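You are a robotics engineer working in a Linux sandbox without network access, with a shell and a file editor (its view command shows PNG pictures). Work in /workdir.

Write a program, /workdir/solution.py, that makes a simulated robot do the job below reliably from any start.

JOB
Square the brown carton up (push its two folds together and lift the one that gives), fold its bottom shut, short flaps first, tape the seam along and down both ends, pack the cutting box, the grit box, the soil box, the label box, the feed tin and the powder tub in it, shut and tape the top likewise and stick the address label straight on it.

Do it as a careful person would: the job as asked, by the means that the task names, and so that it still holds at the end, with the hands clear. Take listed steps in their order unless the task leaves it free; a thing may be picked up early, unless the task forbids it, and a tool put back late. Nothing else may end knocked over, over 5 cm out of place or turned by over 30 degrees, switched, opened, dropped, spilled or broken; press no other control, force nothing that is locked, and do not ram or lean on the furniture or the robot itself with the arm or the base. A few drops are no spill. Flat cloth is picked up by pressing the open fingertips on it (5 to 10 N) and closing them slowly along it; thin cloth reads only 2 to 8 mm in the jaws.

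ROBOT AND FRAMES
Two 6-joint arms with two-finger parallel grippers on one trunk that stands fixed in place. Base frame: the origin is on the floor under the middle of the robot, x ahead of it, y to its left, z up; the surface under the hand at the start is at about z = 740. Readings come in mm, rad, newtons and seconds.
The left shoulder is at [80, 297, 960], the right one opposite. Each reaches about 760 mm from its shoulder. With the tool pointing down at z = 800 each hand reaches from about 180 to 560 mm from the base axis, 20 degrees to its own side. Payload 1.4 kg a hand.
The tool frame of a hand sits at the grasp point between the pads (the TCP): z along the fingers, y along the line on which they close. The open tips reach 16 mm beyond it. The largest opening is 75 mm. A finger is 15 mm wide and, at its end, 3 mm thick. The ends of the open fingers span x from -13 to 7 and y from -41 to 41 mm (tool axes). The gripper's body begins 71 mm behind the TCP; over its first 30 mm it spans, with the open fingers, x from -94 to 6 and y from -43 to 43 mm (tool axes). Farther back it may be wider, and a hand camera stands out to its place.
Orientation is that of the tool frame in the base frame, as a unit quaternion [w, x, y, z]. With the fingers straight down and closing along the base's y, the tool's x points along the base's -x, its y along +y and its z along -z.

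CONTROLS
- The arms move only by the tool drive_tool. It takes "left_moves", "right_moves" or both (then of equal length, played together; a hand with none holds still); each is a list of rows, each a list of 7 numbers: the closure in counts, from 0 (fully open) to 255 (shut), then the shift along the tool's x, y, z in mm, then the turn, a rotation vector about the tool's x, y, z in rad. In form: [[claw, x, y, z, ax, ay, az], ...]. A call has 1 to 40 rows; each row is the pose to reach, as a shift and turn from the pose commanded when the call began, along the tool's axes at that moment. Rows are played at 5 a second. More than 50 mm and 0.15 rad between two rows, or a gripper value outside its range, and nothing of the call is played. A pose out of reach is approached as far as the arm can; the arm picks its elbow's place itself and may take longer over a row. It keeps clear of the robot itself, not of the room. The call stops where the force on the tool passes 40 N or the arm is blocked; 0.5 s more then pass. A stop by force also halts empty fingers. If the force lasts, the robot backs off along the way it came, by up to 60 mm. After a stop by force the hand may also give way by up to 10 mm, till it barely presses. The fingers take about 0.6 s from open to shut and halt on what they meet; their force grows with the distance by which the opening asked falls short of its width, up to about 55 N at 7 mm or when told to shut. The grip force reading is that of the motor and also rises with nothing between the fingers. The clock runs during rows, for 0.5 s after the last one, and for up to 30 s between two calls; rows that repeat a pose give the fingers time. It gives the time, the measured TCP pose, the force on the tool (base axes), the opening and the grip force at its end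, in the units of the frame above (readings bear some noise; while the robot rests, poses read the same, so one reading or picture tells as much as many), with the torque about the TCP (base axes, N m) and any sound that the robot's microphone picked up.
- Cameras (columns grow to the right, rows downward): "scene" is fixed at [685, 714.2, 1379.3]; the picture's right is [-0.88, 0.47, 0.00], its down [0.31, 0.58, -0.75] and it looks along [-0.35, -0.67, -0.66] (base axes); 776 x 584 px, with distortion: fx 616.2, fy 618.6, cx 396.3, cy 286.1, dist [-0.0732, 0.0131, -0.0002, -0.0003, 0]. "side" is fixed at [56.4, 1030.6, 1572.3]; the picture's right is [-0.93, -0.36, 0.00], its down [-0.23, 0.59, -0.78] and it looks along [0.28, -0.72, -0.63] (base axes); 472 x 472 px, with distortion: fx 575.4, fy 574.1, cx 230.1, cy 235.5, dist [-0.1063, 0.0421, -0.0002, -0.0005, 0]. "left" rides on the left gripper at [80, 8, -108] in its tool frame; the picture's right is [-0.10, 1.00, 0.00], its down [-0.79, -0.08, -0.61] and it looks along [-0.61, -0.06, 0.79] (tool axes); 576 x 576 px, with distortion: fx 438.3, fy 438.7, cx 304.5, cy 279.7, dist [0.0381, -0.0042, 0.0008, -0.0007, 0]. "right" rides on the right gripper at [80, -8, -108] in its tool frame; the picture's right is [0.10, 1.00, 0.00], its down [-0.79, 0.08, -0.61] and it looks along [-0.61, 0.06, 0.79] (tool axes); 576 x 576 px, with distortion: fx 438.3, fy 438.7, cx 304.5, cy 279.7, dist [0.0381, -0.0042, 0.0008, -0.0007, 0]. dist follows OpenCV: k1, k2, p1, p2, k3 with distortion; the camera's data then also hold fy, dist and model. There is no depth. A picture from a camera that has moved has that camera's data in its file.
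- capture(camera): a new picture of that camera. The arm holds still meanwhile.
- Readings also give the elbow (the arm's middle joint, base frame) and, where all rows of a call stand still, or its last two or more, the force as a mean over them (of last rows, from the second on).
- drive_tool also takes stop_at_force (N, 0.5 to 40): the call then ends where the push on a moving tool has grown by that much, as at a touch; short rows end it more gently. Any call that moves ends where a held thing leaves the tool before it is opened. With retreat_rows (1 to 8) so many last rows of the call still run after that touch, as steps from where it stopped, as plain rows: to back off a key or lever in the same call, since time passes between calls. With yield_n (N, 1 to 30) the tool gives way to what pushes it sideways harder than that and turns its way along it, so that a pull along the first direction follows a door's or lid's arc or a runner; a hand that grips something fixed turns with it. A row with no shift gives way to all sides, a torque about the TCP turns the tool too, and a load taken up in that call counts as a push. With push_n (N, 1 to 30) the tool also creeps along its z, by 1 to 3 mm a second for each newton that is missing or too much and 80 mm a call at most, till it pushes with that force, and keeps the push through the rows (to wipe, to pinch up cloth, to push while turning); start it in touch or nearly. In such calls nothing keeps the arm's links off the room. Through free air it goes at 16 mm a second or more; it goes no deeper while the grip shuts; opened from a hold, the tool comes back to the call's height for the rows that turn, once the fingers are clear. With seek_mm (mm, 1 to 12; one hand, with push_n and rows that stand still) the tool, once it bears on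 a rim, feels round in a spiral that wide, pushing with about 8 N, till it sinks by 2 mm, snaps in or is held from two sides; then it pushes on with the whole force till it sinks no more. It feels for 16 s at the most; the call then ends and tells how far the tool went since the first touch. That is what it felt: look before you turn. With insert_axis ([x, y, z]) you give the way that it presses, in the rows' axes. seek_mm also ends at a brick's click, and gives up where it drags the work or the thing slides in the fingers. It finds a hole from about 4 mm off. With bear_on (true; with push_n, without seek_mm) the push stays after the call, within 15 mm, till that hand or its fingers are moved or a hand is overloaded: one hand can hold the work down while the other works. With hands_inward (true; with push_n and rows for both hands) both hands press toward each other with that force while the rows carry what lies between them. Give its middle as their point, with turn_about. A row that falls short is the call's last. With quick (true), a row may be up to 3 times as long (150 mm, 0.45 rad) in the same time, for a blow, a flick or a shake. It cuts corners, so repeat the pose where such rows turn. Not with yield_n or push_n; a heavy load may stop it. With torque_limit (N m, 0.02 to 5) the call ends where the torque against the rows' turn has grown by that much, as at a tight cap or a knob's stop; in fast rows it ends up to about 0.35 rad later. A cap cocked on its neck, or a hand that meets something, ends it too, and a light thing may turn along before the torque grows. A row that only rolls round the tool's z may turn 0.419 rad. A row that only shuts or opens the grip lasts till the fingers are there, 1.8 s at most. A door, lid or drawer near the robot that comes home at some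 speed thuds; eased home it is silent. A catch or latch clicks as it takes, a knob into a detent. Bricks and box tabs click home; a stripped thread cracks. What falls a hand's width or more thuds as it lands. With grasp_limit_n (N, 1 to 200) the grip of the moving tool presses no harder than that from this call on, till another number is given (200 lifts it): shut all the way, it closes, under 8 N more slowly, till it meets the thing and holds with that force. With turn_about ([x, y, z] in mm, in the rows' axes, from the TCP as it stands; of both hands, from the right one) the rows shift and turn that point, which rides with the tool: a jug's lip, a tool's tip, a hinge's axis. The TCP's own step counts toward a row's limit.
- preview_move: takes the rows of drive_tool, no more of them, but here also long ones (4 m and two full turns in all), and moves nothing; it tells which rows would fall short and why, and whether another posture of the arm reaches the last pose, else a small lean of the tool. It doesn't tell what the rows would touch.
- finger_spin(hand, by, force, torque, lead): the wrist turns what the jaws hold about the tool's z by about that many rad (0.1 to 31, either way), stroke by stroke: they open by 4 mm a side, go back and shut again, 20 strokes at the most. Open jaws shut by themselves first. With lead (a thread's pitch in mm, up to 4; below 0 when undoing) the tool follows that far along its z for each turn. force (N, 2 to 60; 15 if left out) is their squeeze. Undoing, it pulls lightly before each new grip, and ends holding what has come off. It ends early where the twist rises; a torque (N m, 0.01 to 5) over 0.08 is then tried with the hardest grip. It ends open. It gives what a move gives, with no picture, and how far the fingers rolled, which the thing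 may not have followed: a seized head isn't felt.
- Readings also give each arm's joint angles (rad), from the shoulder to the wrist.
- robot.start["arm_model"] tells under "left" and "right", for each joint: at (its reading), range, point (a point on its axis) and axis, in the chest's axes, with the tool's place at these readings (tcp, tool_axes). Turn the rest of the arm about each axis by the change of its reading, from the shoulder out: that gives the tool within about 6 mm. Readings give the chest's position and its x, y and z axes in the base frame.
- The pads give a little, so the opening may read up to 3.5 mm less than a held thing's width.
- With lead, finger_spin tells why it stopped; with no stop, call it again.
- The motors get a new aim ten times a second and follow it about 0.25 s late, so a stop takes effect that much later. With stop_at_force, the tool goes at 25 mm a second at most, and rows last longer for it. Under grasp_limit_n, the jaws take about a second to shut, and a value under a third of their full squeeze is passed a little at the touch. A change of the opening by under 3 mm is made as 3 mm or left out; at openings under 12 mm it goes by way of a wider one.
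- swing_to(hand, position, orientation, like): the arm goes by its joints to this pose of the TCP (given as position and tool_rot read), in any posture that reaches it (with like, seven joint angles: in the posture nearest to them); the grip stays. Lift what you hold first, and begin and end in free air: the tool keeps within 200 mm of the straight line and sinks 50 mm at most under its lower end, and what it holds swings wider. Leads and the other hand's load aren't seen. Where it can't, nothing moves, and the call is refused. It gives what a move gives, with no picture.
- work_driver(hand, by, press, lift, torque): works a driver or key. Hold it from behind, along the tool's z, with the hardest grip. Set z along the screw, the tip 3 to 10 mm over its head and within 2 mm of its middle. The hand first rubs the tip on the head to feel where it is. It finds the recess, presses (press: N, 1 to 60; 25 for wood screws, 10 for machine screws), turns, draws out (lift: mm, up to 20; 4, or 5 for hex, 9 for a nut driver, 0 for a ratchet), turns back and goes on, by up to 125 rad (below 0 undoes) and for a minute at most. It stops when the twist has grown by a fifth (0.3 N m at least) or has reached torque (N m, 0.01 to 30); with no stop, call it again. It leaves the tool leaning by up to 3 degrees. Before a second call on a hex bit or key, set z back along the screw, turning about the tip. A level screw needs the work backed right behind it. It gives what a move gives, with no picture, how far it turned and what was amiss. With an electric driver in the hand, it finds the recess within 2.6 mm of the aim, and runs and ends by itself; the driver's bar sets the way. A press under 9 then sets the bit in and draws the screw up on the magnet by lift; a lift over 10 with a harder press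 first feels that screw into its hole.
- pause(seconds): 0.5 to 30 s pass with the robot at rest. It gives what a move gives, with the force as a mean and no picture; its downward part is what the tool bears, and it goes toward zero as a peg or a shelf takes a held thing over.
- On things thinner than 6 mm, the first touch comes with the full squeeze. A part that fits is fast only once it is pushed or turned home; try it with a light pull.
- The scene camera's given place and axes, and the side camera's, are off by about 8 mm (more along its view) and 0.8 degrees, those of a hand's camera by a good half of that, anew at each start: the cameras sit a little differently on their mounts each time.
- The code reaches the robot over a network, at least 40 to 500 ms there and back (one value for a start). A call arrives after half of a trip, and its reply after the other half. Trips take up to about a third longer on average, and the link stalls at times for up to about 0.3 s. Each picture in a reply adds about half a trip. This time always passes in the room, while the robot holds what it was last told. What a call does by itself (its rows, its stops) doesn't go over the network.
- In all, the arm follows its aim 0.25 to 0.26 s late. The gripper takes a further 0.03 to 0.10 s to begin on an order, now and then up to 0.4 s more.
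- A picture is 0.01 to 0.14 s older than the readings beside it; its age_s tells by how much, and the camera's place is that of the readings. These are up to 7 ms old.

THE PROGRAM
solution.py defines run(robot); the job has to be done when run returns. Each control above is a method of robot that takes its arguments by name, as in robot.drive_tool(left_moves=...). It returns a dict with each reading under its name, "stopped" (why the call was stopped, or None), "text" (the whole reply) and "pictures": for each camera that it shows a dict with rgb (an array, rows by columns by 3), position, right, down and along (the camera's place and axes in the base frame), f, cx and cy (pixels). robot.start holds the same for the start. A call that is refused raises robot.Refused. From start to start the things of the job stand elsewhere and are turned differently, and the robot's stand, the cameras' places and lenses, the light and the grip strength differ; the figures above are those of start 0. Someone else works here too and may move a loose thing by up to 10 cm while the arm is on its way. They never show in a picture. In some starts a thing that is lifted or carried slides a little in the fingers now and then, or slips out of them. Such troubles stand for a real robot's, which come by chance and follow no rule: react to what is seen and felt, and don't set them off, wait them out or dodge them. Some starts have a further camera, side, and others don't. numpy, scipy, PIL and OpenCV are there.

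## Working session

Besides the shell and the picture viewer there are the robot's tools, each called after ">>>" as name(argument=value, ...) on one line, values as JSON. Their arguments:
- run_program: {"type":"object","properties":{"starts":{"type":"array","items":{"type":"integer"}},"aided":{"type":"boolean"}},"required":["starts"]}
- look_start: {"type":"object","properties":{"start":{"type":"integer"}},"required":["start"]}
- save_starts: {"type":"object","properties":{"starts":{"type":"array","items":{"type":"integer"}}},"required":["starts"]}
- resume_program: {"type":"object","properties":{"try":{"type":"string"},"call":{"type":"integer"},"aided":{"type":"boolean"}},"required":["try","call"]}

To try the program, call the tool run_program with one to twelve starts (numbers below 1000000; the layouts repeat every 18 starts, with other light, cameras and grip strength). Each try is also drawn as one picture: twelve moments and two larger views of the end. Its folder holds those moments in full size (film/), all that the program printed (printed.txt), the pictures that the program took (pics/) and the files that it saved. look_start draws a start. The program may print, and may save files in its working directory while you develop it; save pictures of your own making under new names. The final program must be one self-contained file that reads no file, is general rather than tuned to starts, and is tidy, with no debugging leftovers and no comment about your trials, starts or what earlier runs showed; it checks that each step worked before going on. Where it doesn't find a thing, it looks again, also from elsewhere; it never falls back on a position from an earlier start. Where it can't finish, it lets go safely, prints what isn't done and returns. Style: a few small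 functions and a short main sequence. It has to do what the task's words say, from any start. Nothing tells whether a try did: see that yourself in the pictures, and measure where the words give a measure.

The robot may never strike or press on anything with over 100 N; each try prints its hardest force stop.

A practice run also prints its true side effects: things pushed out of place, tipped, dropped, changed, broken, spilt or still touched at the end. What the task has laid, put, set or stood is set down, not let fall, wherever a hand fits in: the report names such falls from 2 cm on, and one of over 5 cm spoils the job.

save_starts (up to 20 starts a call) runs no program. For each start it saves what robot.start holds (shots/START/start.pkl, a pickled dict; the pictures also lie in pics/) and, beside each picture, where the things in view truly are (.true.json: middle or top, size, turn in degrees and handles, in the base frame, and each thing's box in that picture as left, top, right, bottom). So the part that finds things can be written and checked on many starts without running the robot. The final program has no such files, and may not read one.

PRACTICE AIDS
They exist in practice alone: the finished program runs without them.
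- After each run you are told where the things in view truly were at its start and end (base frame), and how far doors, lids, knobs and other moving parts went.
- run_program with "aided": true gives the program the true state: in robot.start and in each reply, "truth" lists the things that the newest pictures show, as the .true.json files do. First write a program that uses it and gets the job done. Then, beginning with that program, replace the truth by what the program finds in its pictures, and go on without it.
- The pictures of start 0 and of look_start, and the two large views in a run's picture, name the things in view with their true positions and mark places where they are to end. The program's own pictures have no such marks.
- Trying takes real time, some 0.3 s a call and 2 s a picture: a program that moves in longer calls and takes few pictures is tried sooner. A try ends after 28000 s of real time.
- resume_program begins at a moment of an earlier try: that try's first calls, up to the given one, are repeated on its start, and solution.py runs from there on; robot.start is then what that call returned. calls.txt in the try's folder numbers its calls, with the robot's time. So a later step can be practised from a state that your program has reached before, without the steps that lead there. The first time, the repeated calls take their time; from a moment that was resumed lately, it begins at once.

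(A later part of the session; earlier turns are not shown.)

View /workdir/pics/m0.png

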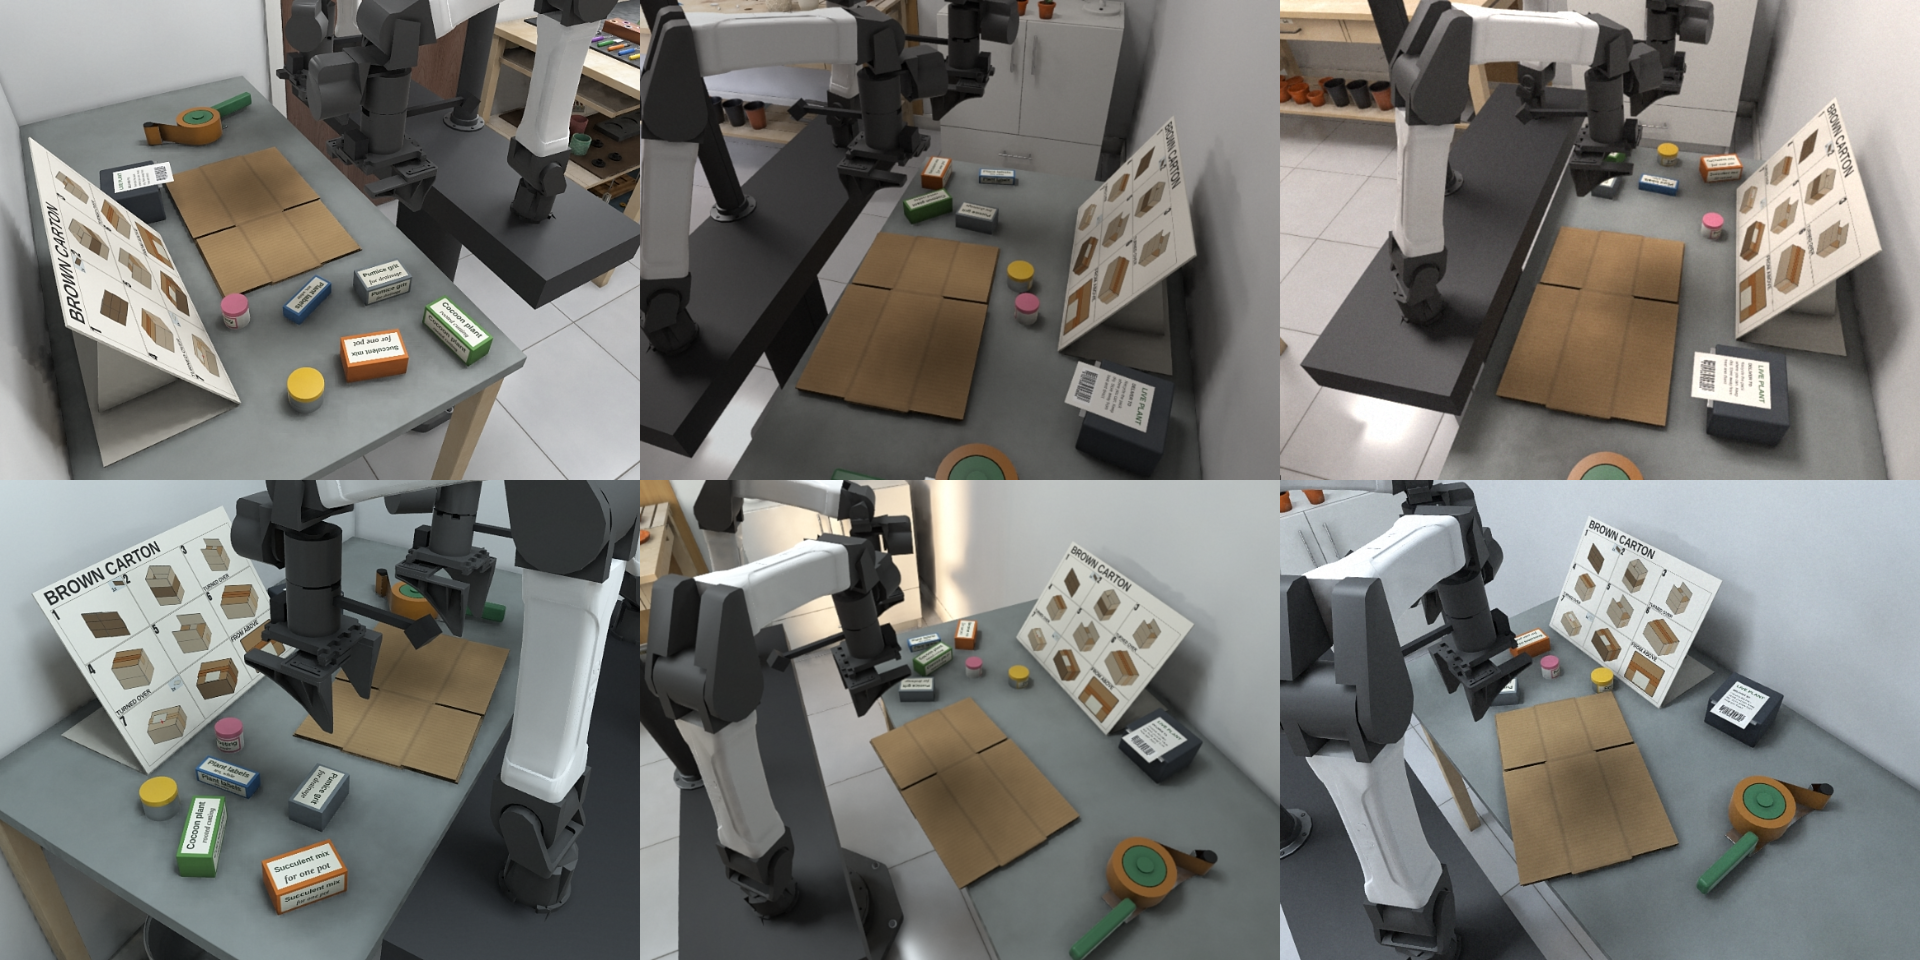

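View /workdir/pics/m1.png

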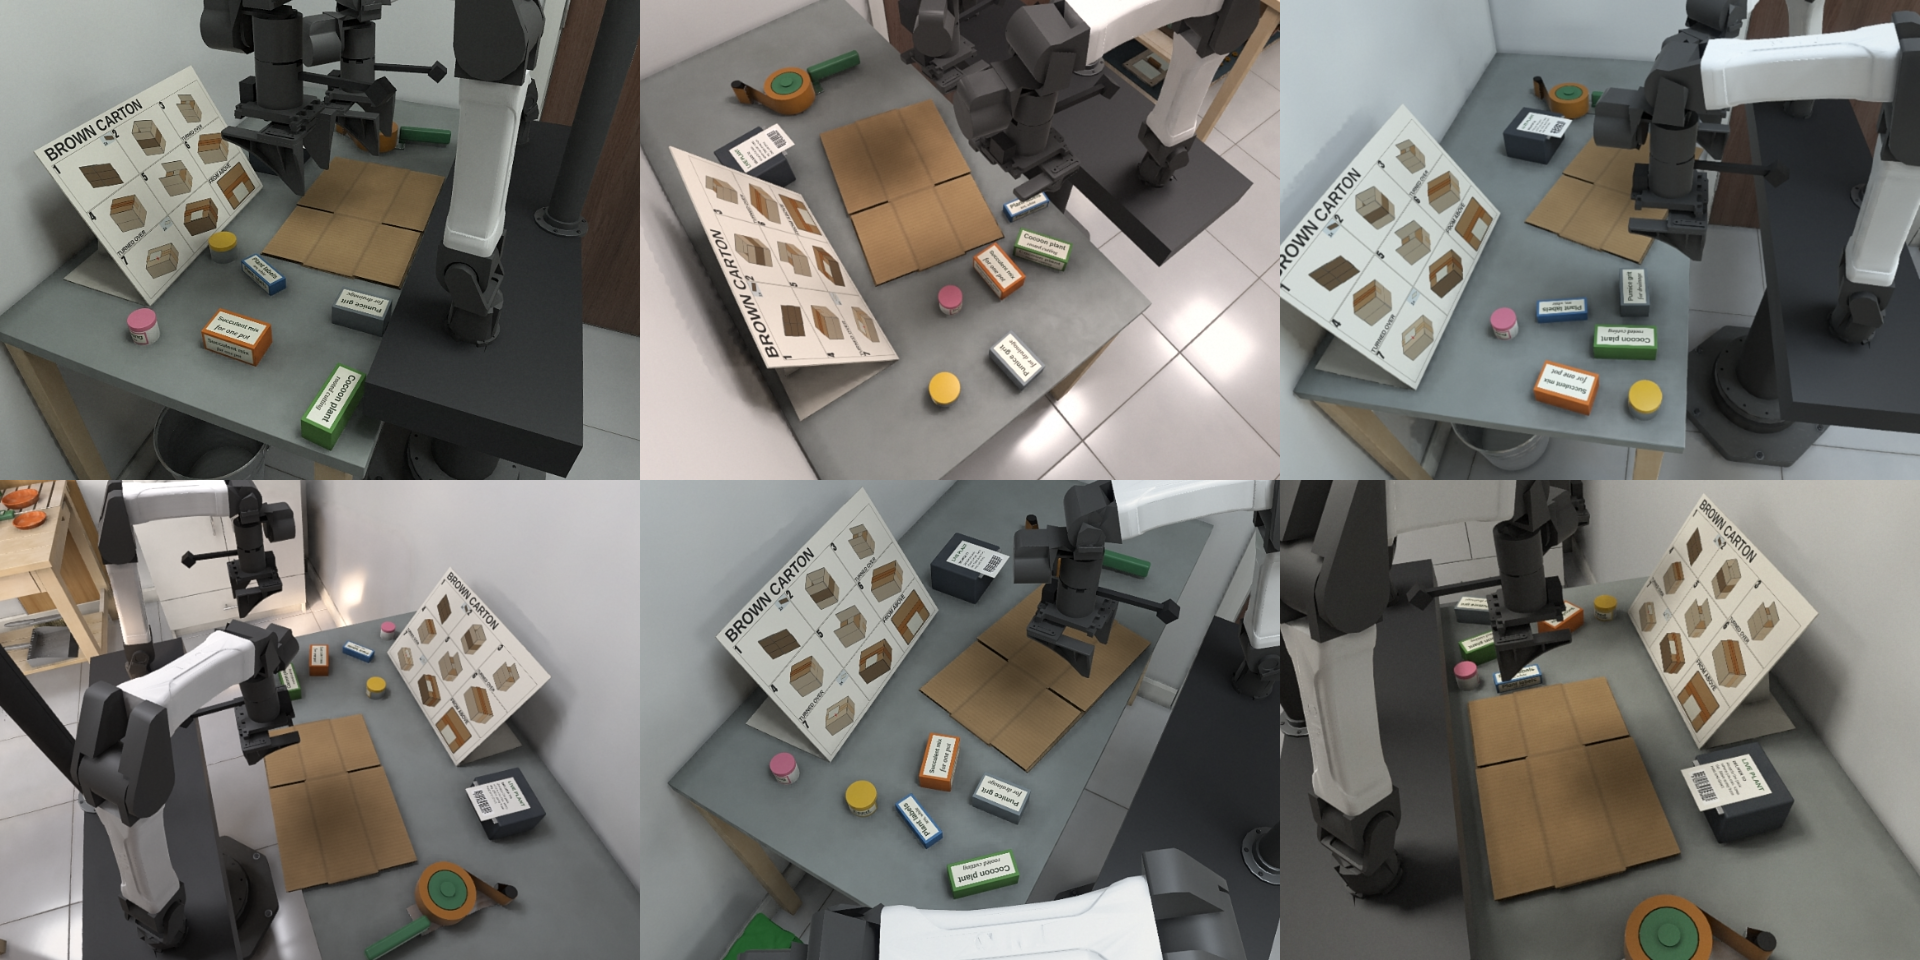

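View /workdir/pics/m2.png

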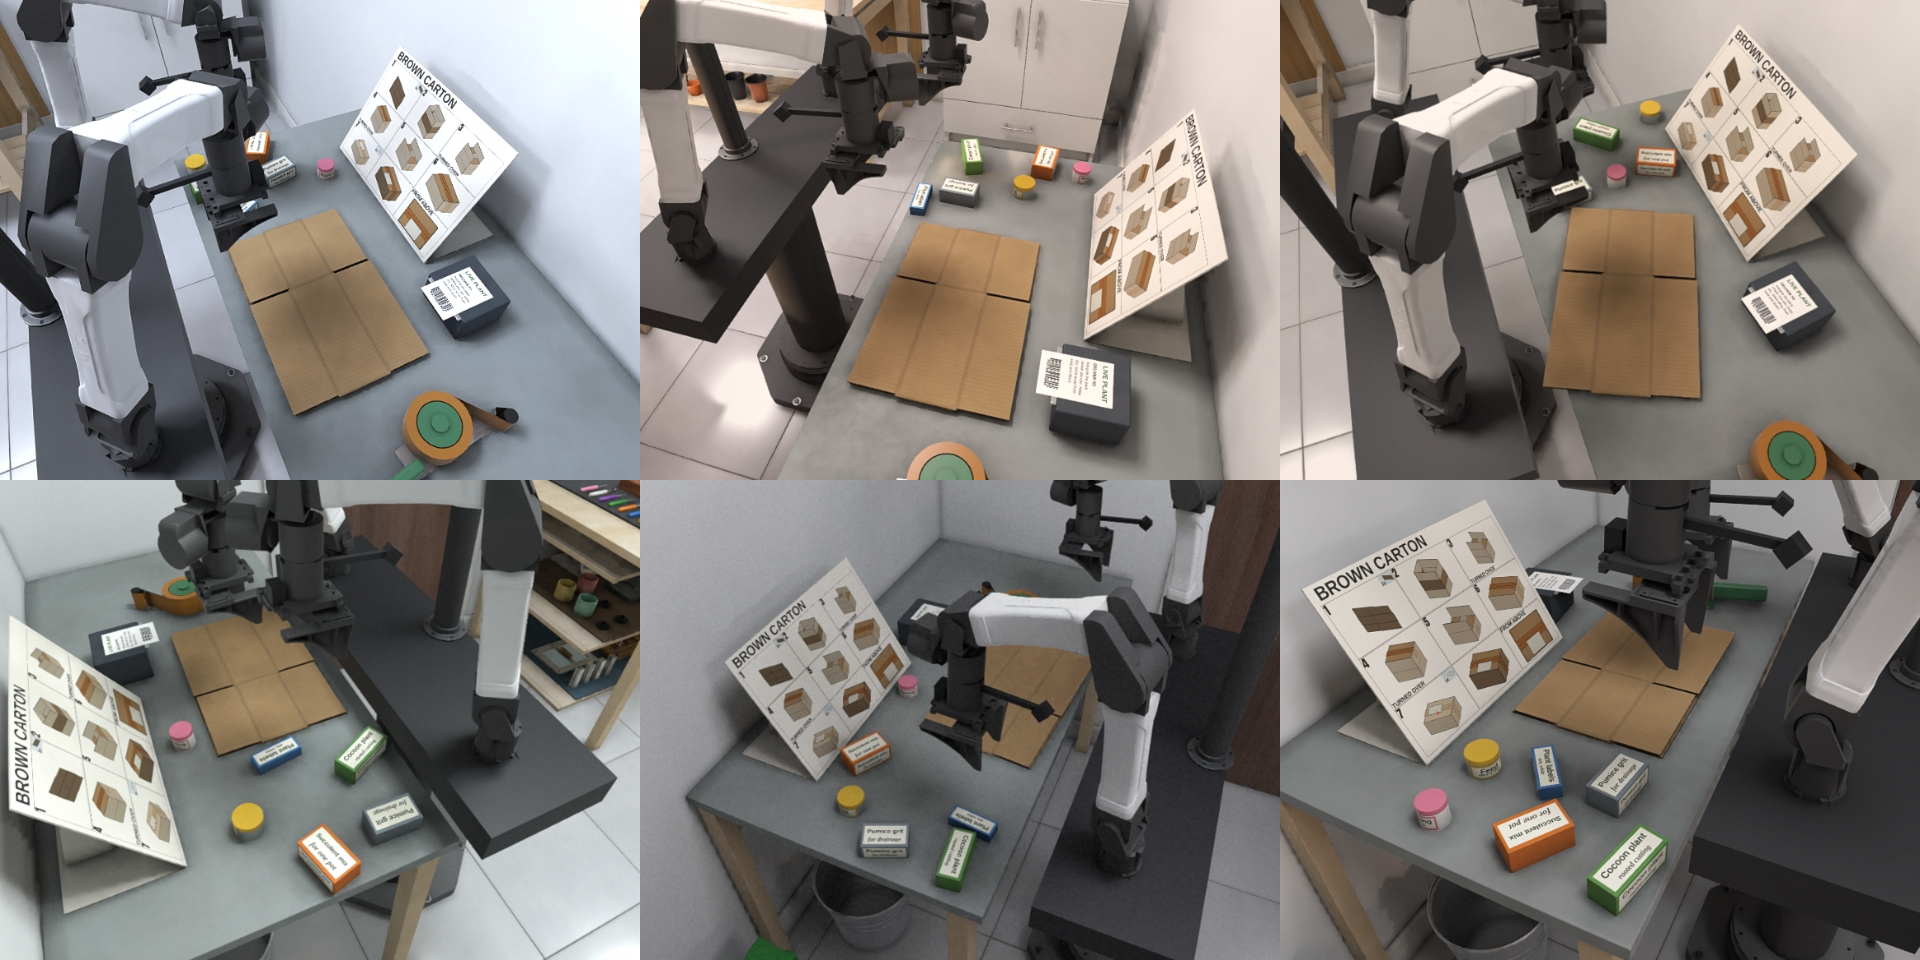

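```bash
cd /workdir; cat > tab.py <<'E'
import json,glob,pickle
import numpy as np
names={}
for i in range(18):
    T={}
    for f in glob.glob(f'shots/{i}/pics/*.true.json'):
        for t in json.load(open(f))['things']:
            T[t['name']]=t
    for n,t in T.items(): names.setdefault(n,[]).append((i,t))
for n,l in names.items():
    if 'flap' in n or 'wall' in n: 
        print(n,len(l), l[0][1]); continue
    print(n)
    for i,t in l: print('  ',i,t.get('centre',t.get('top')),t.get('size'),t.get('yaw'),{k:v for k,v in t.items() if k not in('name','centre','top','size','yaw','box','tilt','foot_top_z')} or '')
for i in range(18):
    d=pickle.load(open(f'shots/{i}/start.pkl','rb'))
    print(i,d['left_position'],d['right_position'],d['chest position'],{c:p['position'].round().tolist() for c,p in d['pictures'].items() if c in('scene','side')})
E
python3 tab.py
```

```text
brown carton
   0 [429.0, 21.0, 742.0] [240.0, 101.0, 4.0] -90.0 
   1 [340.0, 21.0, 742.0] [240.0, 101.0, 4.0] -86.0 
   2 [325.0, -85.0, 742.0] [240.0, 101.0, 4.0] -90.0 
   3 [363.0, -22.0, 742.0] [240.0, 101.0, 4.0] -83.0 
   4 [427.0, -56.0, 742.0] [240.0, 101.0, 4.0] -83.0 
   5 [450.0, -51.0, 742.0] [240.0, 101.0, 4.0] -115.0 
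   6 [325.0, 15.0, 742.0] [240.0, 101.0, 4.0] -90.0 
   7 [433.0, 44.0, 742.0] [240.0, 101.0, 4.0] -104.0 
   8 [486.0, -33.0, 742.0] [240.0, 101.0, 4.0] -108.0 
   9 [426.0, 5.0, 742.0] [240.0, 101.0, 4.0] -95.0 
   10 [451.0, -159.0, 742.0] [240.0, 101.0, 4.0] -103.0 
   11 [325.0, -35.0, 742.0] [240.0, 101.0, 4.0] -90.0 
   12 [425.0, -35.0, 742.0] [240.0, 101.0, 4.0] -90.0 
   13 [525.0, -135.0, 742.0] [240.0, 101.0, 4.0] -90.0 
   14 [450.0, -80.0, 742.0] [240.0, 101.0, 4.0] -115.0 
   15 [325.0, -85.0, 742.0] [240.0, 101.0, 4.0] -90.0 
   16 [407.0, -55.0, 742.0] [240.0, 101.0, 4.0] -95.0 
   17 [415.0, 95.0, 742.0] [240.0, 101.0, 4.0] -90.0 
cutting box
   0 [272.0, 385.0, 760.0] [105.0, 44.0, 40.0] 95.0 
   1 [280.0, 230.0, 760.0] [105.0, 44.0, 40.0] -137.0 
   2 [264.0, 311.0, 760.0] [105.0, 44.0, 40.0] -105.0 
   3 [454.0, 362.0, 760.0] [105.0, 44.0, 40.0] -60.0 
   4 [509.0, 241.0, 760.0] [105.0, 44.0, 40.0] 22.0 
   5 [375.0, 316.0, 760.0] [105.0, 44.0, 40.0] -102.0 
   6 [208.0, 409.0, 760.0] [105.0, 44.0, 40.0] 83.0 
   7 [296.0, 263.0, 760.0] [105.0, 44.0, 40.0] 123.0 
   8 [404.0, 311.0, 760.0] [105.0, 44.0, 40.0] 5.0 
   9 [416.0, 270.0, 760.0] [105.0, 44.0, 40.0] 87.0 
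   10 [323.0, 193.0, 760.0] [105.0, 44.0, 40.0] 44.0 
   11 [247.0, 220.0, 760.0] [105.0, 44.0, 40.0] -163.0 
   12 [314.0, 261.0, 760.0] [105.0, 44.0, 40.0] -176.0 
   13 [449.0, 236.0, 760.0] [105.0, 44.0, 40.0] 109.0 
   14 [500.0, 267.0, 760.0] [105.0, 44.0, 40.0] 136.0 
   15 [220.0, 153.0, 760.0] [105.0, 44.0, 40.0] -153.0 
   16 [327.0, 344.0, 760.0] [105.0, 44.0, 40.0] 97.0 
   17 [236.0, 433.0, 760.0] [105.0, 44.0, 40.0] -103.0 
brown carton inside
   0 [384.0, 21.0, 828.0] [228.0, 158.0] -90.0 
   1 [295.0, 18.0, 828.0] [228.0, 158.0] -86.0 
   2 [280.0, -85.0, 828.0] [228.0, 158.0] -90.0 
   3 [318.0, -27.0, 828.0] [228.0, 158.0] -83.0 
   4 [383.0, -62.0, 828.0] [228.0, 158.0] -83.0 
   5 [410.0, -32.0, 828.0] [228.0, 158.0] -115.0 
   6 [280.0, 15.0, 828.0] [228.0, 158.0] -90.0 
   7 [390.0, 55.0, 828.0] [228.0, 158.0] -104.0 
   8 [444.0, -19.0, 828.0] [228.0, 158.0] -108.0 
   9 [381.0, 9.0, 828.0] [228.0, 158.0] -95.0 
   10 [408.0, -149.0, 828.0] [228.0, 158.0] -103.0 
   11 [280.0, -35.0, 828.0] [228.0, 158.0] -90.0 
   12 [380.0, -35.0, 828.0] [228.0, 158.0] -90.0 
   13 [480.0, -135.0, 828.0] [228.0, 158.0] -90.0 
   14 [409.0, -61.0, 828.0] [228.0, 158.0] -115.0 
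   15 [280.0, -85.0, 828.0] [228.0, 158.0] -90.0 
   16 [362.0, -52.0, 828.0] [228.0, 158.0] -95.0 
   17 [370.0, 96.0, 828.0] [228.0, 158.0] -90.0 
grit box
   0 [316.0, 240.0, 759.0] [85.0, 52.0, 38.0] 174.0 
   1 [399.0, 218.0, 759.0] [85.0, 52.0, 38.0] 176.0 
   2 [262.0, 190.0, 759.0] [85.0, 52.0, 38.0] -96.0 
   3 [364.0, 221.0, 759.0] [85.0, 52.0, 38.0] 94.0 
   4 [430.0, 145.0, 759.0] [85.0, 52.0, 38.0] 157.0 
   5 [418.0, 154.0, 759.0] [85.0, 52.0, 38.0] 144.0 
   6 [230.0, 225.0, 759.0] [85.0, 52.0, 38.0] 0.0 
   7 [475.0, 398.0, 759.0] [85.0, 52.0, 38.0] -86.0 
   8 [399.0, 203.0, 759.0] [85.0, 52.0, 38.0] -82.0 
   9 [380.0, 394.0, 759.0] [85.0, 52.0, 38.0] -21.0 
   10 [359.0, 61.0, 759.0] [85.0, 52.0, 38.0] 5.0 
   11 [240.0, 356.0, 759.0] [85.0, 52.0, 38.0] 156.0 
   12 [474.0, 246.0, 759.0] [85.0, 52.0, 38.0] 12.0 
   13 [453.0, 90.0, 759.0] [85.0, 52.0, 38.0] 177.0 
   14 [385.0, 111.0, 759.0] [85.0, 52.0, 38.0] 7.0 
   15 [236.0, 296.0, 759.0] [85.0, 52.0, 38.0] -2.0 
   16 [462.0, 359.0, 759.0] [85.0, 52.0, 38.0] -156.0 
   17 [309.0, 307.0, 759.0] [85.0, 52.0, 38.0] -97.0 
soil box
   0 [412.0, 363.0, 760.0] [90.0, 54.0, 40.0] -18.0 
   1 [258.0, 367.0, 760.0] [90.0, 54.0, 40.0] 91.0 
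   2 [526.0, 287.0, 760.0] [90.0, 54.0, 40.0] 19.0 
   3 [307.0, 348.0, 760.0] [90.0, 54.0, 40.0] -125.0 
   4 [635.0, 305.0, 760.0] [90.0, 54.0, 40.0] -121.0 
   5 [567.0, 254.0, 760.0] [90.0, 54.0, 40.0] 174.0 
   6 [389.0, 348.0, 760.0] [90.0, 54.0, 40.0] 179.0 
   7 [392.0, 247.0, 760.0] [90.0, 54.0, 40.0] 89.0 
   8 [487.0, 405.0, 760.0] [90.0, 54.0, 40.0] -9.0 
   9 [521.0, 325.0, 760.0] [90.0, 54.0, 40.0] -108.0 
   10 [485.0, 51.0, 760.0] [90.0, 54.0, 40.0] -71.0 
   11 [411.0, 264.0, 760.0] [90.0, 54.0, 40.0] -144.0 
   12 [460.0, 351.0, 760.0] [90.0, 54.0, 40.0] -116.0 
   13 [636.0, 256.0, 760.0] [90.0, 54.0, 40.0] 85.0 
   14 [600.0, 132.0, 760.0] [90.0, 54.0, 40.0] -26.0 
   15 [360.0, 317.0, 760.0] [90.0, 54.0, 40.0] 106.0 
   16 [606.0, 184.0, 760.0] [90.0, 54.0, 40.0] -119.0 
   17 [366.0, 438.0, 760.0] [90.0, 54.0, 40.0] 56.0 
label box
   0 [443.0, 209.0, 752.0] [90.0, 34.0, 24.0] 26.0 
   1 [406.0, 402.0, 752.0] [90.0, 34.0, 24.0] 10.0 
   2 [384.0, 205.0, 752.0] [90.0, 34.0, 24.0] 173.0 
   3 [504.0, 251.0, 752.0] [90.0, 34.0, 24.0] -174.0 
   4 [516.0, 332.0, 752.0] [90.0, 34.0, 24.0] -4.0 
   5 [483.0, 375.0, 752.0] [90.0, 34.0, 24.0] -17.0 
   6 [424.0, 193.0, 752.0] [90.0, 34.0, 24.0] 152.0 
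   7 [250.0, 163.0, 752.0] [90.0, 34.0, 24.0] 169.0 
   8 [524.0, 255.0, 752.0] [90.0, 34.0, 24.0] 12.0 
   9 [645.0, 331.0, 752.0] [90.0, 34.0, 24.0] 131.0 
   10 [461.0, 162.0, 752.0] [90.0, 34.0, 24.0] -23.0 
   11 [292.0, 116.0, 752.0] [90.0, 34.0, 24.0] 3.0 
   12 [349.0, 157.0, 752.0] [90.0, 34.0, 24.0] 29.0 
   13 [370.0, 52.0, 752.0] [90.0, 34.0, 24.0] -86.0 
   14 [392.0, 239.0, 752.0] [90.0, 34.0, 24.0] -100.0 
   15 [360.0, 82.0, 752.0] [90.0, 34.0, 24.0] 8.0 
   16 [333.0, 255.0, 752.0] [90.0, 34.0, 24.0] -6.0 
   17 [417.0, 323.0, 752.0] [90.0, 34.0, 24.0] 128.0 
feed tin
   0 [526.0, 367.0, 759.0] [51.0, 51.0, 38.0] 14.0 
   1 [525.0, 59.0, 759.0] [51.0, 51.0, 38.0] 119.0 
   2 [393.0, 319.0, 759.0] [51.0, 51.0, 38.0] 40.0 
   3 [550.0, 342.0, 759.0] [51.0, 51.0, 38.0] 15.0 
   4 [683.0, 80.0, 759.0] [51.0, 51.0, 38.0] 33.0 
   5 [619.0, 29.0, 759.0] [51.0, 51.0, 38.0] 3.0 
   6 [524.0, 159.0, 759.0] [51.0, 51.0, 38.0] 12.0 
   7 [603.0, 365.0, 759.0] [51.0, 51.0, 38.0] 42.0 
   8 [362.0, 410.0, 759.0] [51.0, 51.0, 38.0] 39.0 
   9 [634.0, 173.0, 759.0] [51.0, 51.0, 38.0] -127.0 
   10 [563.0, 178.0, 759.0] [51.0, 51.0, 38.0] -150.0 
   11 [518.0, 287.0, 759.0] [51.0, 51.0, 38.0] -46.0 
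   12 [294.0, 351.0, 759.0] [51.0, 51.0, 38.0] 139.0 
   13 [598.0, 145.0, 759.0] [51.0, 51.0, 38.0] -66.0 
   14 [655.0, 296.0, 759.0] [51.0, 51.0, 38.0] -164.0 
   15 [453.0, 202.0, 759.0] [51.0, 51.0, 38.0] 36.0 
   16 [567.0, 306.0, 759.0] [51.0, 51.0, 38.0] 162.0 
   17 [512.0, 347.0, 759.0] [51.0, 51.0, 38.0] -120.0 
powder tub
   0 [561.0, 184.0, 760.0] [43.0, 43.0, 40.0] 93.0 
   1 [551.0, -21.0, 760.0] [43.0, 43.0, 40.0] -118.0 
   2 [513.0, 77.0, 760.0] [43.0, 43.0, 40.0] 65.0 
   3 [555.0, 182.0, 760.0] [43.0, 43.0, 40.0] -164.0 
   4 [594.0, 162.0, 760.0] [43.0, 43.0, 40.0] 90.0 
   5 [556.0, 147.0, 760.0] [43.0, 43.0, 40.0] 39.0 
   6 [535.0, 385.0, 760.0] [43.0, 43.0, 40.0] 158.0 
   7 [500.0, 240.0, 760.0] [43.0, 43.0, 40.0] -151.0 
   8 [618.0, 302.0, 760.0] [43.0, 43.0, 40.0] 150.0 
   9 [761.0, 382.0, 760.0] [43.0, 43.0, 40.0] 107.0 
   10 [715.0, 197.0, 760.0] [43.0, 43.0, 40.0] 168.0 
   11 [197.0, 140.0, 760.0] [43.0, 43.0, 40.0] 131.0 
   12 [589.0, 201.0, 760.0] [43.0, 43.0, 40.0] -7.0 
   13 [729.0, 236.0, 760.0] [43.0, 43.0, 40.0] 57.0 
   14 [497.0, 120.0, 760.0] [43.0, 43.0, 40.0] 174.0 
   15 [509.0, -31.0, 760.0] [43.0, 43.0, 40.0] 129.0 
   16 [623.0, -40.0, 760.0] [43.0, 43.0, 40.0] -163.0 
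   17 [513.0, 461.0, 760.0] [43.0, 43.0, 40.0] 161.0 
address label
   0 [611.0, -191.0, 815.0] [76.0, 114.0, 0.0] -98.0 
   1 [698.0, -201.0, 815.0] [76.0, 114.0, 0.0] -100.0 
   2 [550.0, -310.0, 815.0] [76.0, 114.0, 0.0] -90.0 
   3 [650.0, -217.0, 815.0] [76.0, 114.0, 0.0] -112.0 
   4 [814.0, -263.0, 815.0] [76.0, 114.0, 0.0] -83.0 
   5 [745.0, -257.0, 815.0] [76.0, 114.0, 0.0] -80.0 
   6 [550.0, -210.0, 815.0] [76.0, 114.0, 0.0] -90.0 
   7 [625.0, -250.0, 815.0] [76.0, 114.0, 0.0] -87.0 
   8 [658.0, -227.0, 815.0] [76.0, 114.0, 0.0] -101.0 
   9 [736.0, -245.0, 815.0] [76.0, 114.0, 0.0] -95.0 
   10 [654.0, -393.0, 815.0] [76.0, 114.0, 0.0] -88.0 
   11 [550.0, -260.0, 815.0] [76.0, 114.0, 0.0] -90.0 
   12 [650.0, -260.0, 815.0] [76.0, 114.0, 0.0] -90.0 
   13 [750.0, -360.0, 815.0] [76.0, 114.0, 0.0] -90.0 
   14 [646.0, -308.0, 815.0] [76.0, 114.0, 0.0] -84.0 
   15 [550.0, -310.0, 815.0] [76.0, 114.0, 0.0] -90.0 
   16 [650.0, -260.0, 815.0] [76.0, 114.0, 0.0] -90.0 
   17 [667.0, -128.0, 815.0] [76.0, 114.0, 0.0] -83.0 
brown carton front bottom flap 17 {'name': 'brown carton front bottom flap', 'centre': [335.0, 22.0, 742.0], 'handles': [[301.0, 61.0, 742.0]], 'moves': 'turns', 'axis': [0.01, 1.0, 0.0], 'pivot': [378.0, 21.0, 742.0], 'now': 0.0, 'shut_open': [90.0, 0.0], 'box': [-3, 83, 181, 197]}
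brown carton left bottom flap 18 {'name': 'brown carton left bottom flap', 'centre': [339.0, 57.0, 749.0], 'handles': [[304.0, 30.0, 750.0]], 'moves': 'turns', 'axis': [-0.01, -1.0, 0.03], 'pivot': [383.0, 57.0, 749.0], 'now': 0.0, 'shut_open': [90.0, 0.0], 'box': [-3, 90, 181, 222]}
brown carton back bottom flap 18 {'name': 'brown carton back bottom flap', 'centre': [334.0, -148.0, 752.0], 'handles': [[299.0, -187.0, 752.0]], 'moves': 'turns', 'axis': [-0.01, -1.0, 0.0], 'pivot': [378.0, -148.0, 752.0], 'now': 0.0, 'shut_open': [90.0, 0.0]}
brown carton left wall 17 {'name': 'brown carton left wall', 'centre': [429.0, 56.0, 749.0], 'moves': 'turns', 'axis': [-1.0, 0.01, 0.0], 'pivot': [429.0, -29.0, 750.0], 'now': 2.0, 'shut_open': [90.0, 0.0], 'box': [-1, 200, 213, 309]}
brown carton back wall 18 {'name': 'brown carton back wall', 'centre': [428.0, -149.0, 752.0], 'moves': 'turns', 'axis': [-1.0, 0.01, 0.0], 'pivot': [428.0, -269.0, 750.0], 'now': 178.0, 'shut_open': [90.0, 0.0], 'box': [-1, 255, 38, 314]}
brown carton left top flap 10 {'name': 'brown carton left top flap', 'centre': [519.0, 56.0, 749.0], 'handles': [[554.0, 56.0, 749.0]], 'moves': 'turns', 'axis': [0.01, 1.0, -0.03], 'pivot': [476.0, 56.0, 749.0], 'now': 0.0, 'shut_open': [90.0, 0.0], 'box': [37, 291, 227, 368]}
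brown carton front top flap 9 {'name': 'brown carton front top flap', 'centre': [523.0, 21.0, 742.0], 'handles': [[558.0, 21.0, 742.0]], 'moves': 'turns', 'axis': [-0.01, -1.0, 0.0], 'pivot': [480.0, 21.0, 742.0], 'now': 0.0, 'shut_open': [90.0, 0.0], 'box': [36, 292, 229, 365]}
brown carton right bottom flap 9 {'name': 'brown carton right bottom flap', 'centre': [263.0, -190.0, 745.0], 'handles': [[226.0, -165.0, 744.0]], 'moves': 'turns', 'axis': [-0.06, 1.0, -0.03], 'pivot': [306.0, -187.0, 745.0], 'now': -0.0, 'shut_open': [90.0, 0.0]}
brown carton right wall 6 {'name': 'brown carton right wall', 'centre': [353.0, -184.0, 745.0], 'moves': 'turns', 'axis': [-1.0, -0.06, 0.0], 'pivot': [347.0, -99.0, 743.0], 'now': 2.0, 'shut_open': [90.0, 0.0]}
brown carton back top flap 2 {'name': 'brown carton back top flap', 'centre': [484.0, -143.0, 752.0], 'handles': [[518.0, -151.0, 752.0]], 'moves': 'turns', 'axis': [0.24, 0.97, 0.0], 'pivot': [442.0, -133.0, 752.0], 'now': 0.0, 'shut_open': [90.0, 0.0], 'box': [-1, 255, 92, 322]}
green tape gun
   16 [459.0, -461.0, 769.0] [307.0, 125.0, 58.0] 10.0 {'handles': [[370.0, -494.0, 769.0]]}
brown carton right top flap 1 {'name': 'brown carton right top flap', 'centre': [479.0, -267.0, 745.0], 'handles': [[513.0, -270.0, 745.0]], 'moves': 'turns', 'axis': [-0.09, -1.0, 0.03], 'pivot': [436.0, -264.0, 745.0], 'now': -0.0, 'shut_open': [90.0, 0.0]}
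0 [305.0, 250.7, 958.4] [268.9, -36.1, 958.0] [0.0, 0.2, 959.9] {'scene': [685.0, 714.0, 1379.0], 'side': [56.0, 1031.0, 1572.0]}
1 [318.7, 235.6, 1012.5] [272.1, -30.9, 994.6] [-0.0, -0.1, 960.1] {'scene': [594.0, -621.0, 1433.0], 'side': [238.0, 891.0, 1203.0]}
2 [324.3, 224.1, 957.4] [270.4, -46.6, 958.0] [-0.1, -0.3, 960.1] {'scene': [442.0, -686.0, 1467.0], 'side': [-613.0, 1392.0, 2246.0]}
3 [308.8, 248.6, 957.6] [270.2, -28.0, 958.6] [-0.1, -0.1, 960.0] {'scene': [52.0, 725.0, 1353.0], 'side': [694.0, -473.0, 1574.0]}
4 [333.4, 213.3, 958.7] [263.1, -69.0, 986.0] [-0.1, -0.1, 960.2] {'scene': [227.0, -630.0, 1477.0], 'side': [824.0, 630.0, 1477.0]}
5 [328.4, 223.1, 985.4] [267.2, -71.4, 1001.9] [-0.3, 0.2, 960.0] {'scene': [105.0, -574.0, 1457.0], 'side': [591.0, 578.0, 1599.0]}
6 [296.7, 262.0, 1021.8] [273.6, 7.2, 958.3] [-0.2, 0.1, 959.9] {'scene': [66.0, 822.0, 1355.0], 'side': [506.0, -585.0, 1432.0]}
7 [319.0, 234.7, 1009.5] [267.5, -40.6, 958.8] [0.0, -0.1, 959.9] {'scene': [700.0, 537.0, 1604.0], 'side': [151.0, 141.0, 1795.0]}
8 [309.8, 246.6, 980.9] [271.5, -14.6, 959.0] [0.3, -0.2, 959.9] {'scene': [378.0, 740.0, 1483.0], 'side': [734.0, -518.0, 1543.0]}
9 [325.3, 313.1, 1016.3] [269.0, -49.0, 958.1] [0.1, -0.1, 960.1] {'scene': [278.0, -515.0, 1612.0], 'side': [806.0, 480.0, 1676.0]}
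10 [272.0, 449.6, 978.7] [305.7, -133.6, 959.3] [0.0, 0.1, 960.0] {'scene': [187.0, 492.0, 1662.0], 'side': [-319.0, 661.0, 2264.0]}
11 [367.8, 254.7, 958.0] [265.2, -58.1, 959.4] [0.0, -0.1, 959.9] {'scene': [244.0, -667.0, 1450.0], 'side': [131.0, -74.0, 1780.0]}
12 [328.4, 217.5, 958.6] [270.3, -39.5, 958.5] [-0.1, -0.0, 960.0] {'scene': [240.0, -541.0, 1521.0], 'side': [755.0, 486.0, 1552.0]}
13 [350.6, 185.0, 959.2] [303.2, -139.7, 958.5] [0.1, -0.1, 960.1] {'scene': [667.0, -738.0, 1475.0], 'side': [182.0, 879.0, 1692.0]}
14 [355.1, 175.0, 958.7] [266.6, -61.7, 958.3] [-0.1, 0.0, 960.0] {'scene': [215.0, -590.0, 1609.0], 'side': [682.0, 672.0, 1428.0]}
15 [254.4, 105.0, 1011.4] [320.0, -100.8, 958.5] [-0.0, -0.1, 960.0] {'scene': [508.0, 654.0, 1469.0], 'side': [84.0, -661.0, 1469.0]}
16 [312.3, 242.9, 958.8] [282.8, -427.1, 956.0] [0.0, 0.0, 959.8] {'scene': [70.0, 902.0, 1688.0], 'side': [679.0, 590.0, 1507.0]}
17 [225.6, 318.2, 1022.3] [269.4, 39.6, 960.1] [-0.1, -0.1, 960.1] {'scene': [68.0, 828.0, 1326.0], 'side': [628.0, -340.0, 1584.0]}
```

```bash
cd /workdir; python3 -c "
import cv2,numpy as np
def cr(i,c,x0,y0,x1,y1,s):
    a=cv2.imread(f'shots/{i}/pics/000_{c}.png')[y0:y1,x0:x1]
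    return cv2.resize(a,None,fx=s,fy=s,interpolation=cv2.INTER_CUBIC)
a=cr(4,'scene',500,380,776,584,3.5);b=cr(5,'scene',470,320,746,524,3.5)
c=cr(0,'scene',150,60,426,264,3.5);d=cr(9,'scene',420,380,696,584,3.5)
cv2.imwrite('pics/a.png',np.vstack([np.hstack([a,b]),np.hstack([c,d])]))
cv2.imwrite('pics/b.png',cr(17,'scene',10,10,370,360,3))
"
```

```text
(no output)
```

View /workdir/pics/a.png

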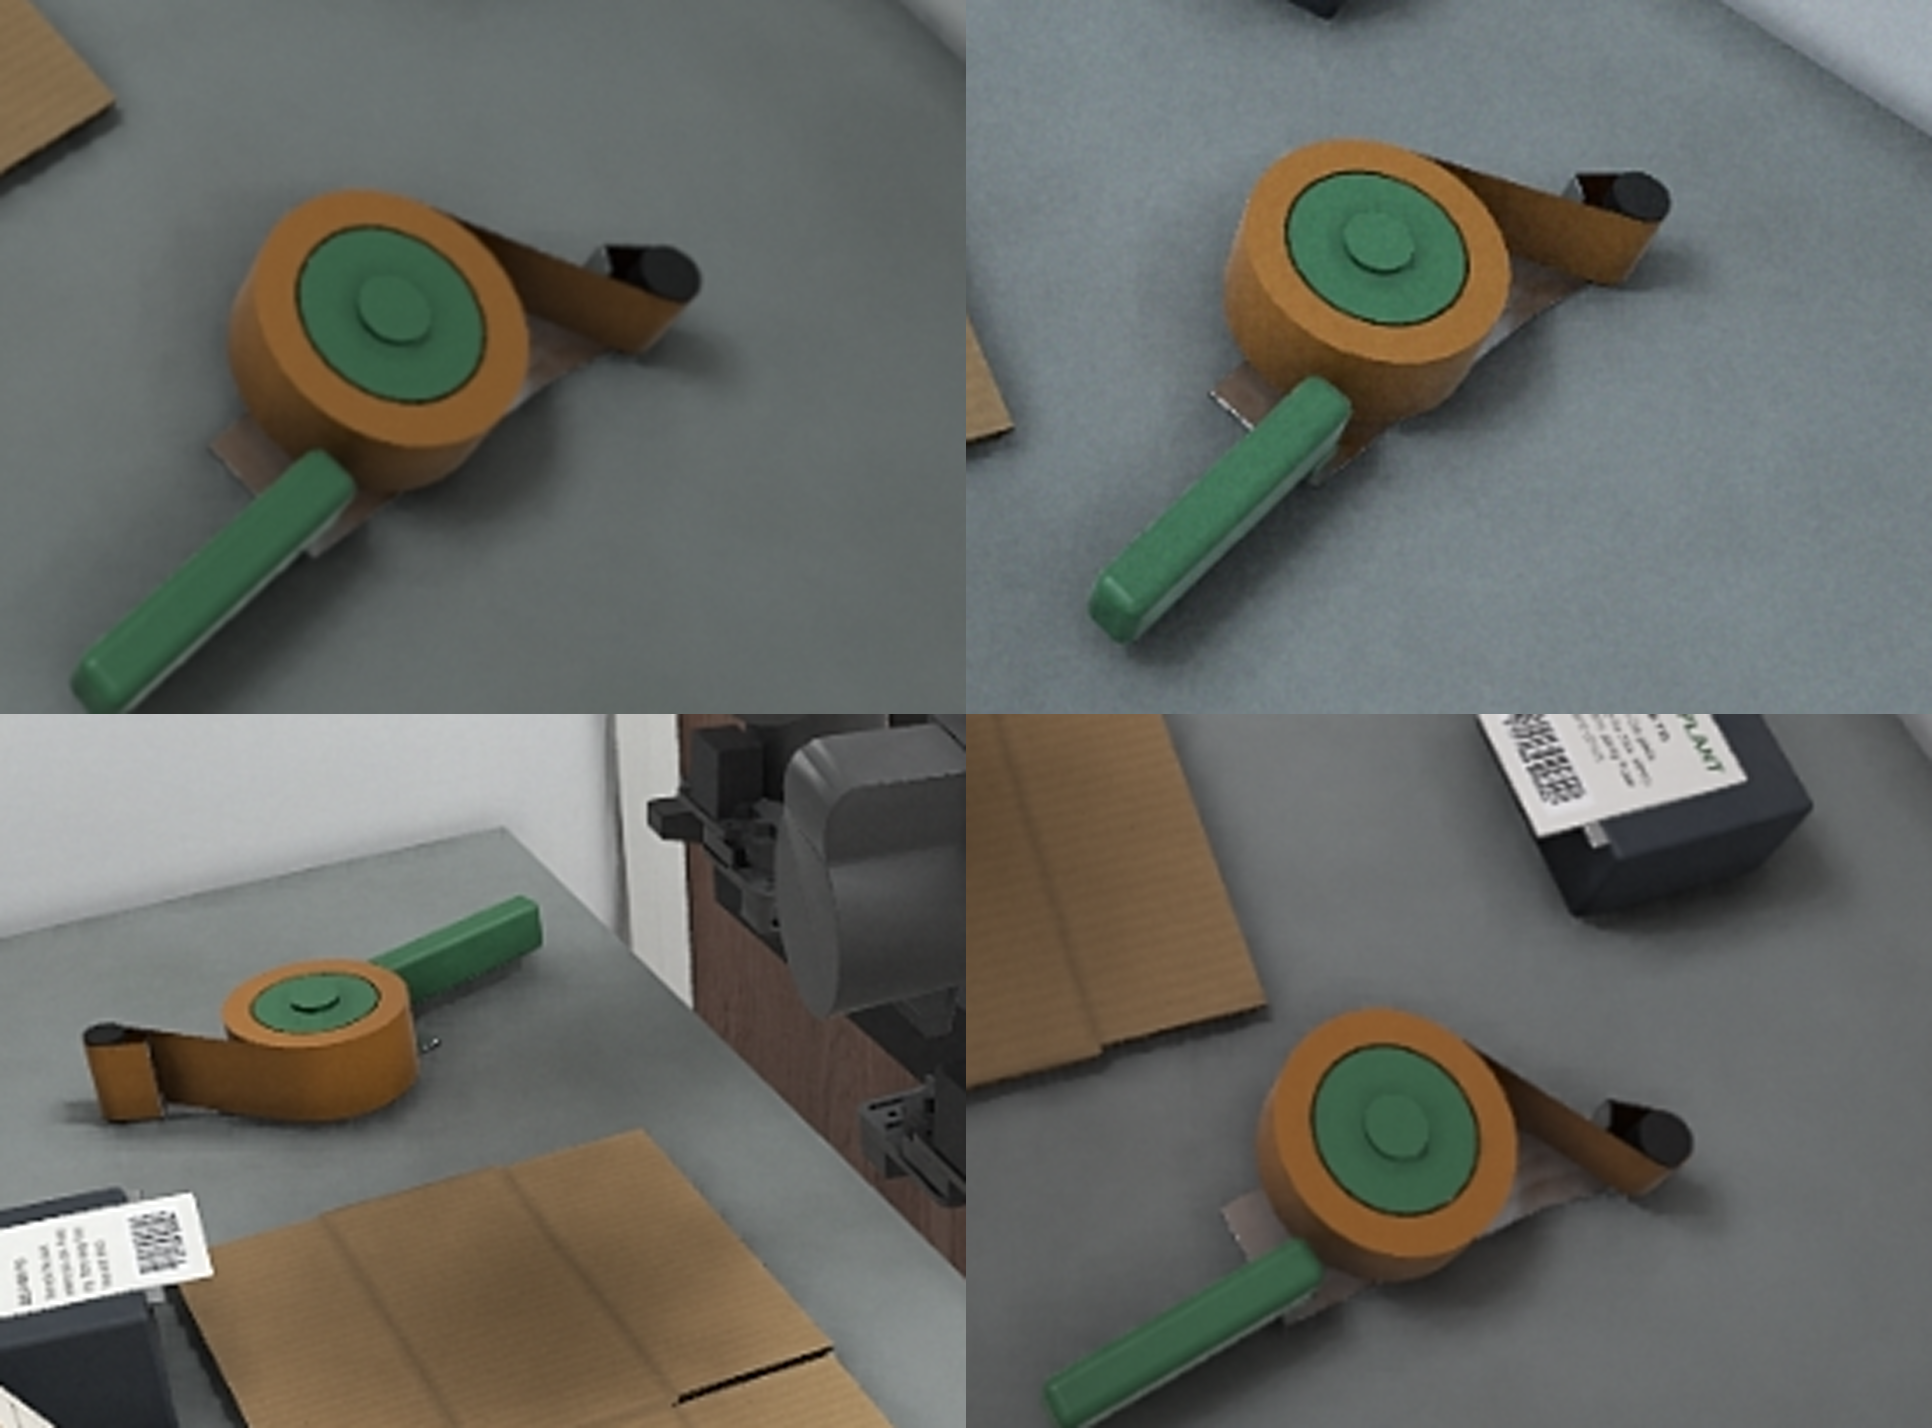

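View /workdir/pics/b.png

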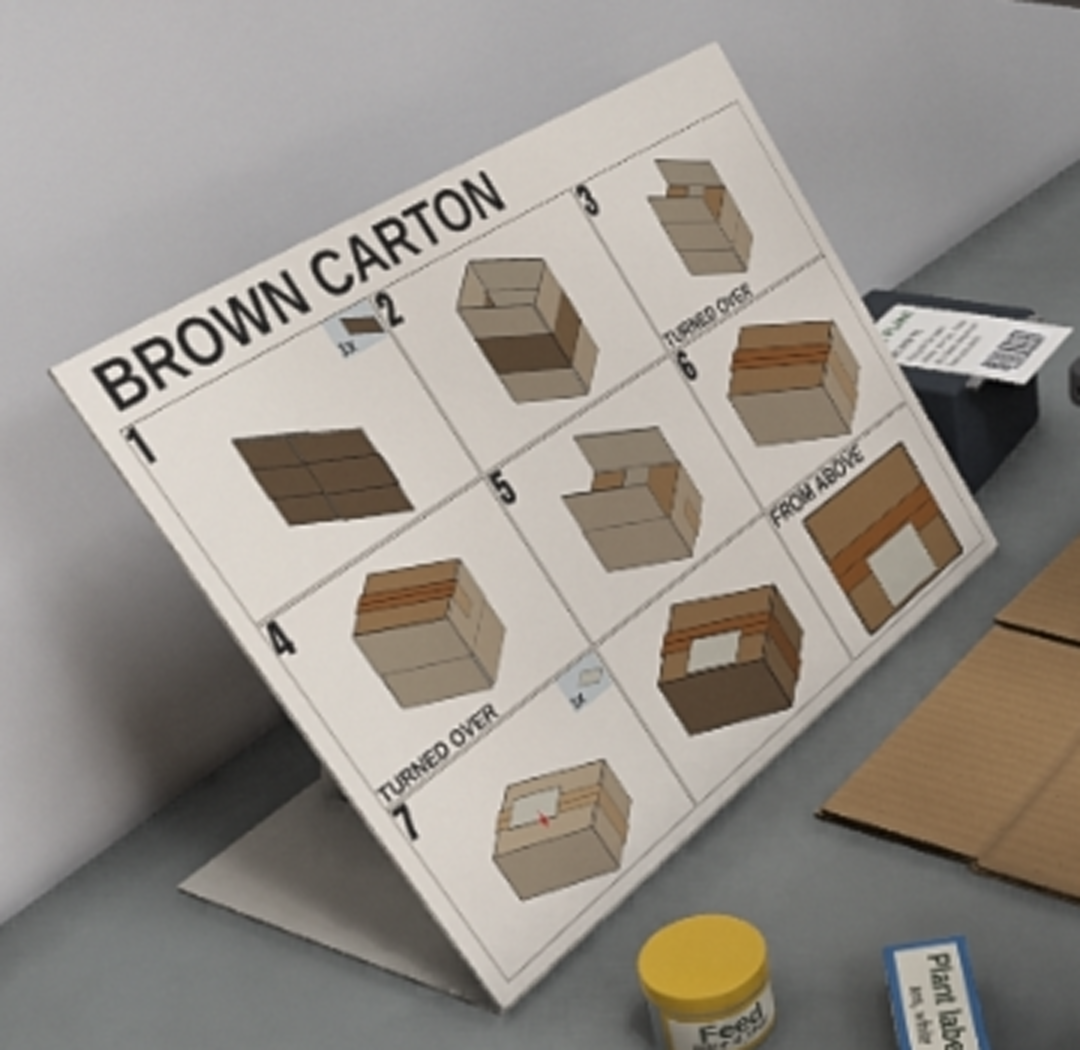

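```bash
cd /workdir; cat > solution.py <<'E'
import numpy as np, os, sys, time, pickle
from scipy.spatial.transform import Rotation as Ro
def run(robot):
    print(os.getcwd(), sys.version, os.listdir('.'), os.path.exists('/workdir/tab.py'))
    print([a for a in dir(robot) if not a.startswith('_')])
    print(robot.start.keys())
    print(robot.start.get('truth'))
    t=time.time()
    r=robot.drive_tool(right_moves=[[0,-10*i,-35*i,-5*i,0,0,0] for i in range(1,11)])
    print(time.time()-t, r.keys(), list(r['pictures'])); print(r['text'])
    t=time.time()
    r=robot.capture(camera='right')
    print(time.time()-t, r.keys(), list(r['pictures'])); print(r['text']); print(r.get('truth'))
    t=time.time()
    r=robot.preview_move(right_moves=[[0,-500,0,0,0,0,0]])
    print(time.time()-t, r.keys()); print(r['text'])
    t=time.time()
    r=robot.pause(seconds=1)
    print(time.time()-t, r.keys()); print(r['text']); print(r.get('truth'))
    r=robot.drive_tool(right_moves=[[0,0,0,5*i,0,0,0] for i in range(1,11)])
    print(r['text'])
    r=robot.capture(camera='right')
    r=robot.capture(camera='scene')
E
```

```text
(no output)
```

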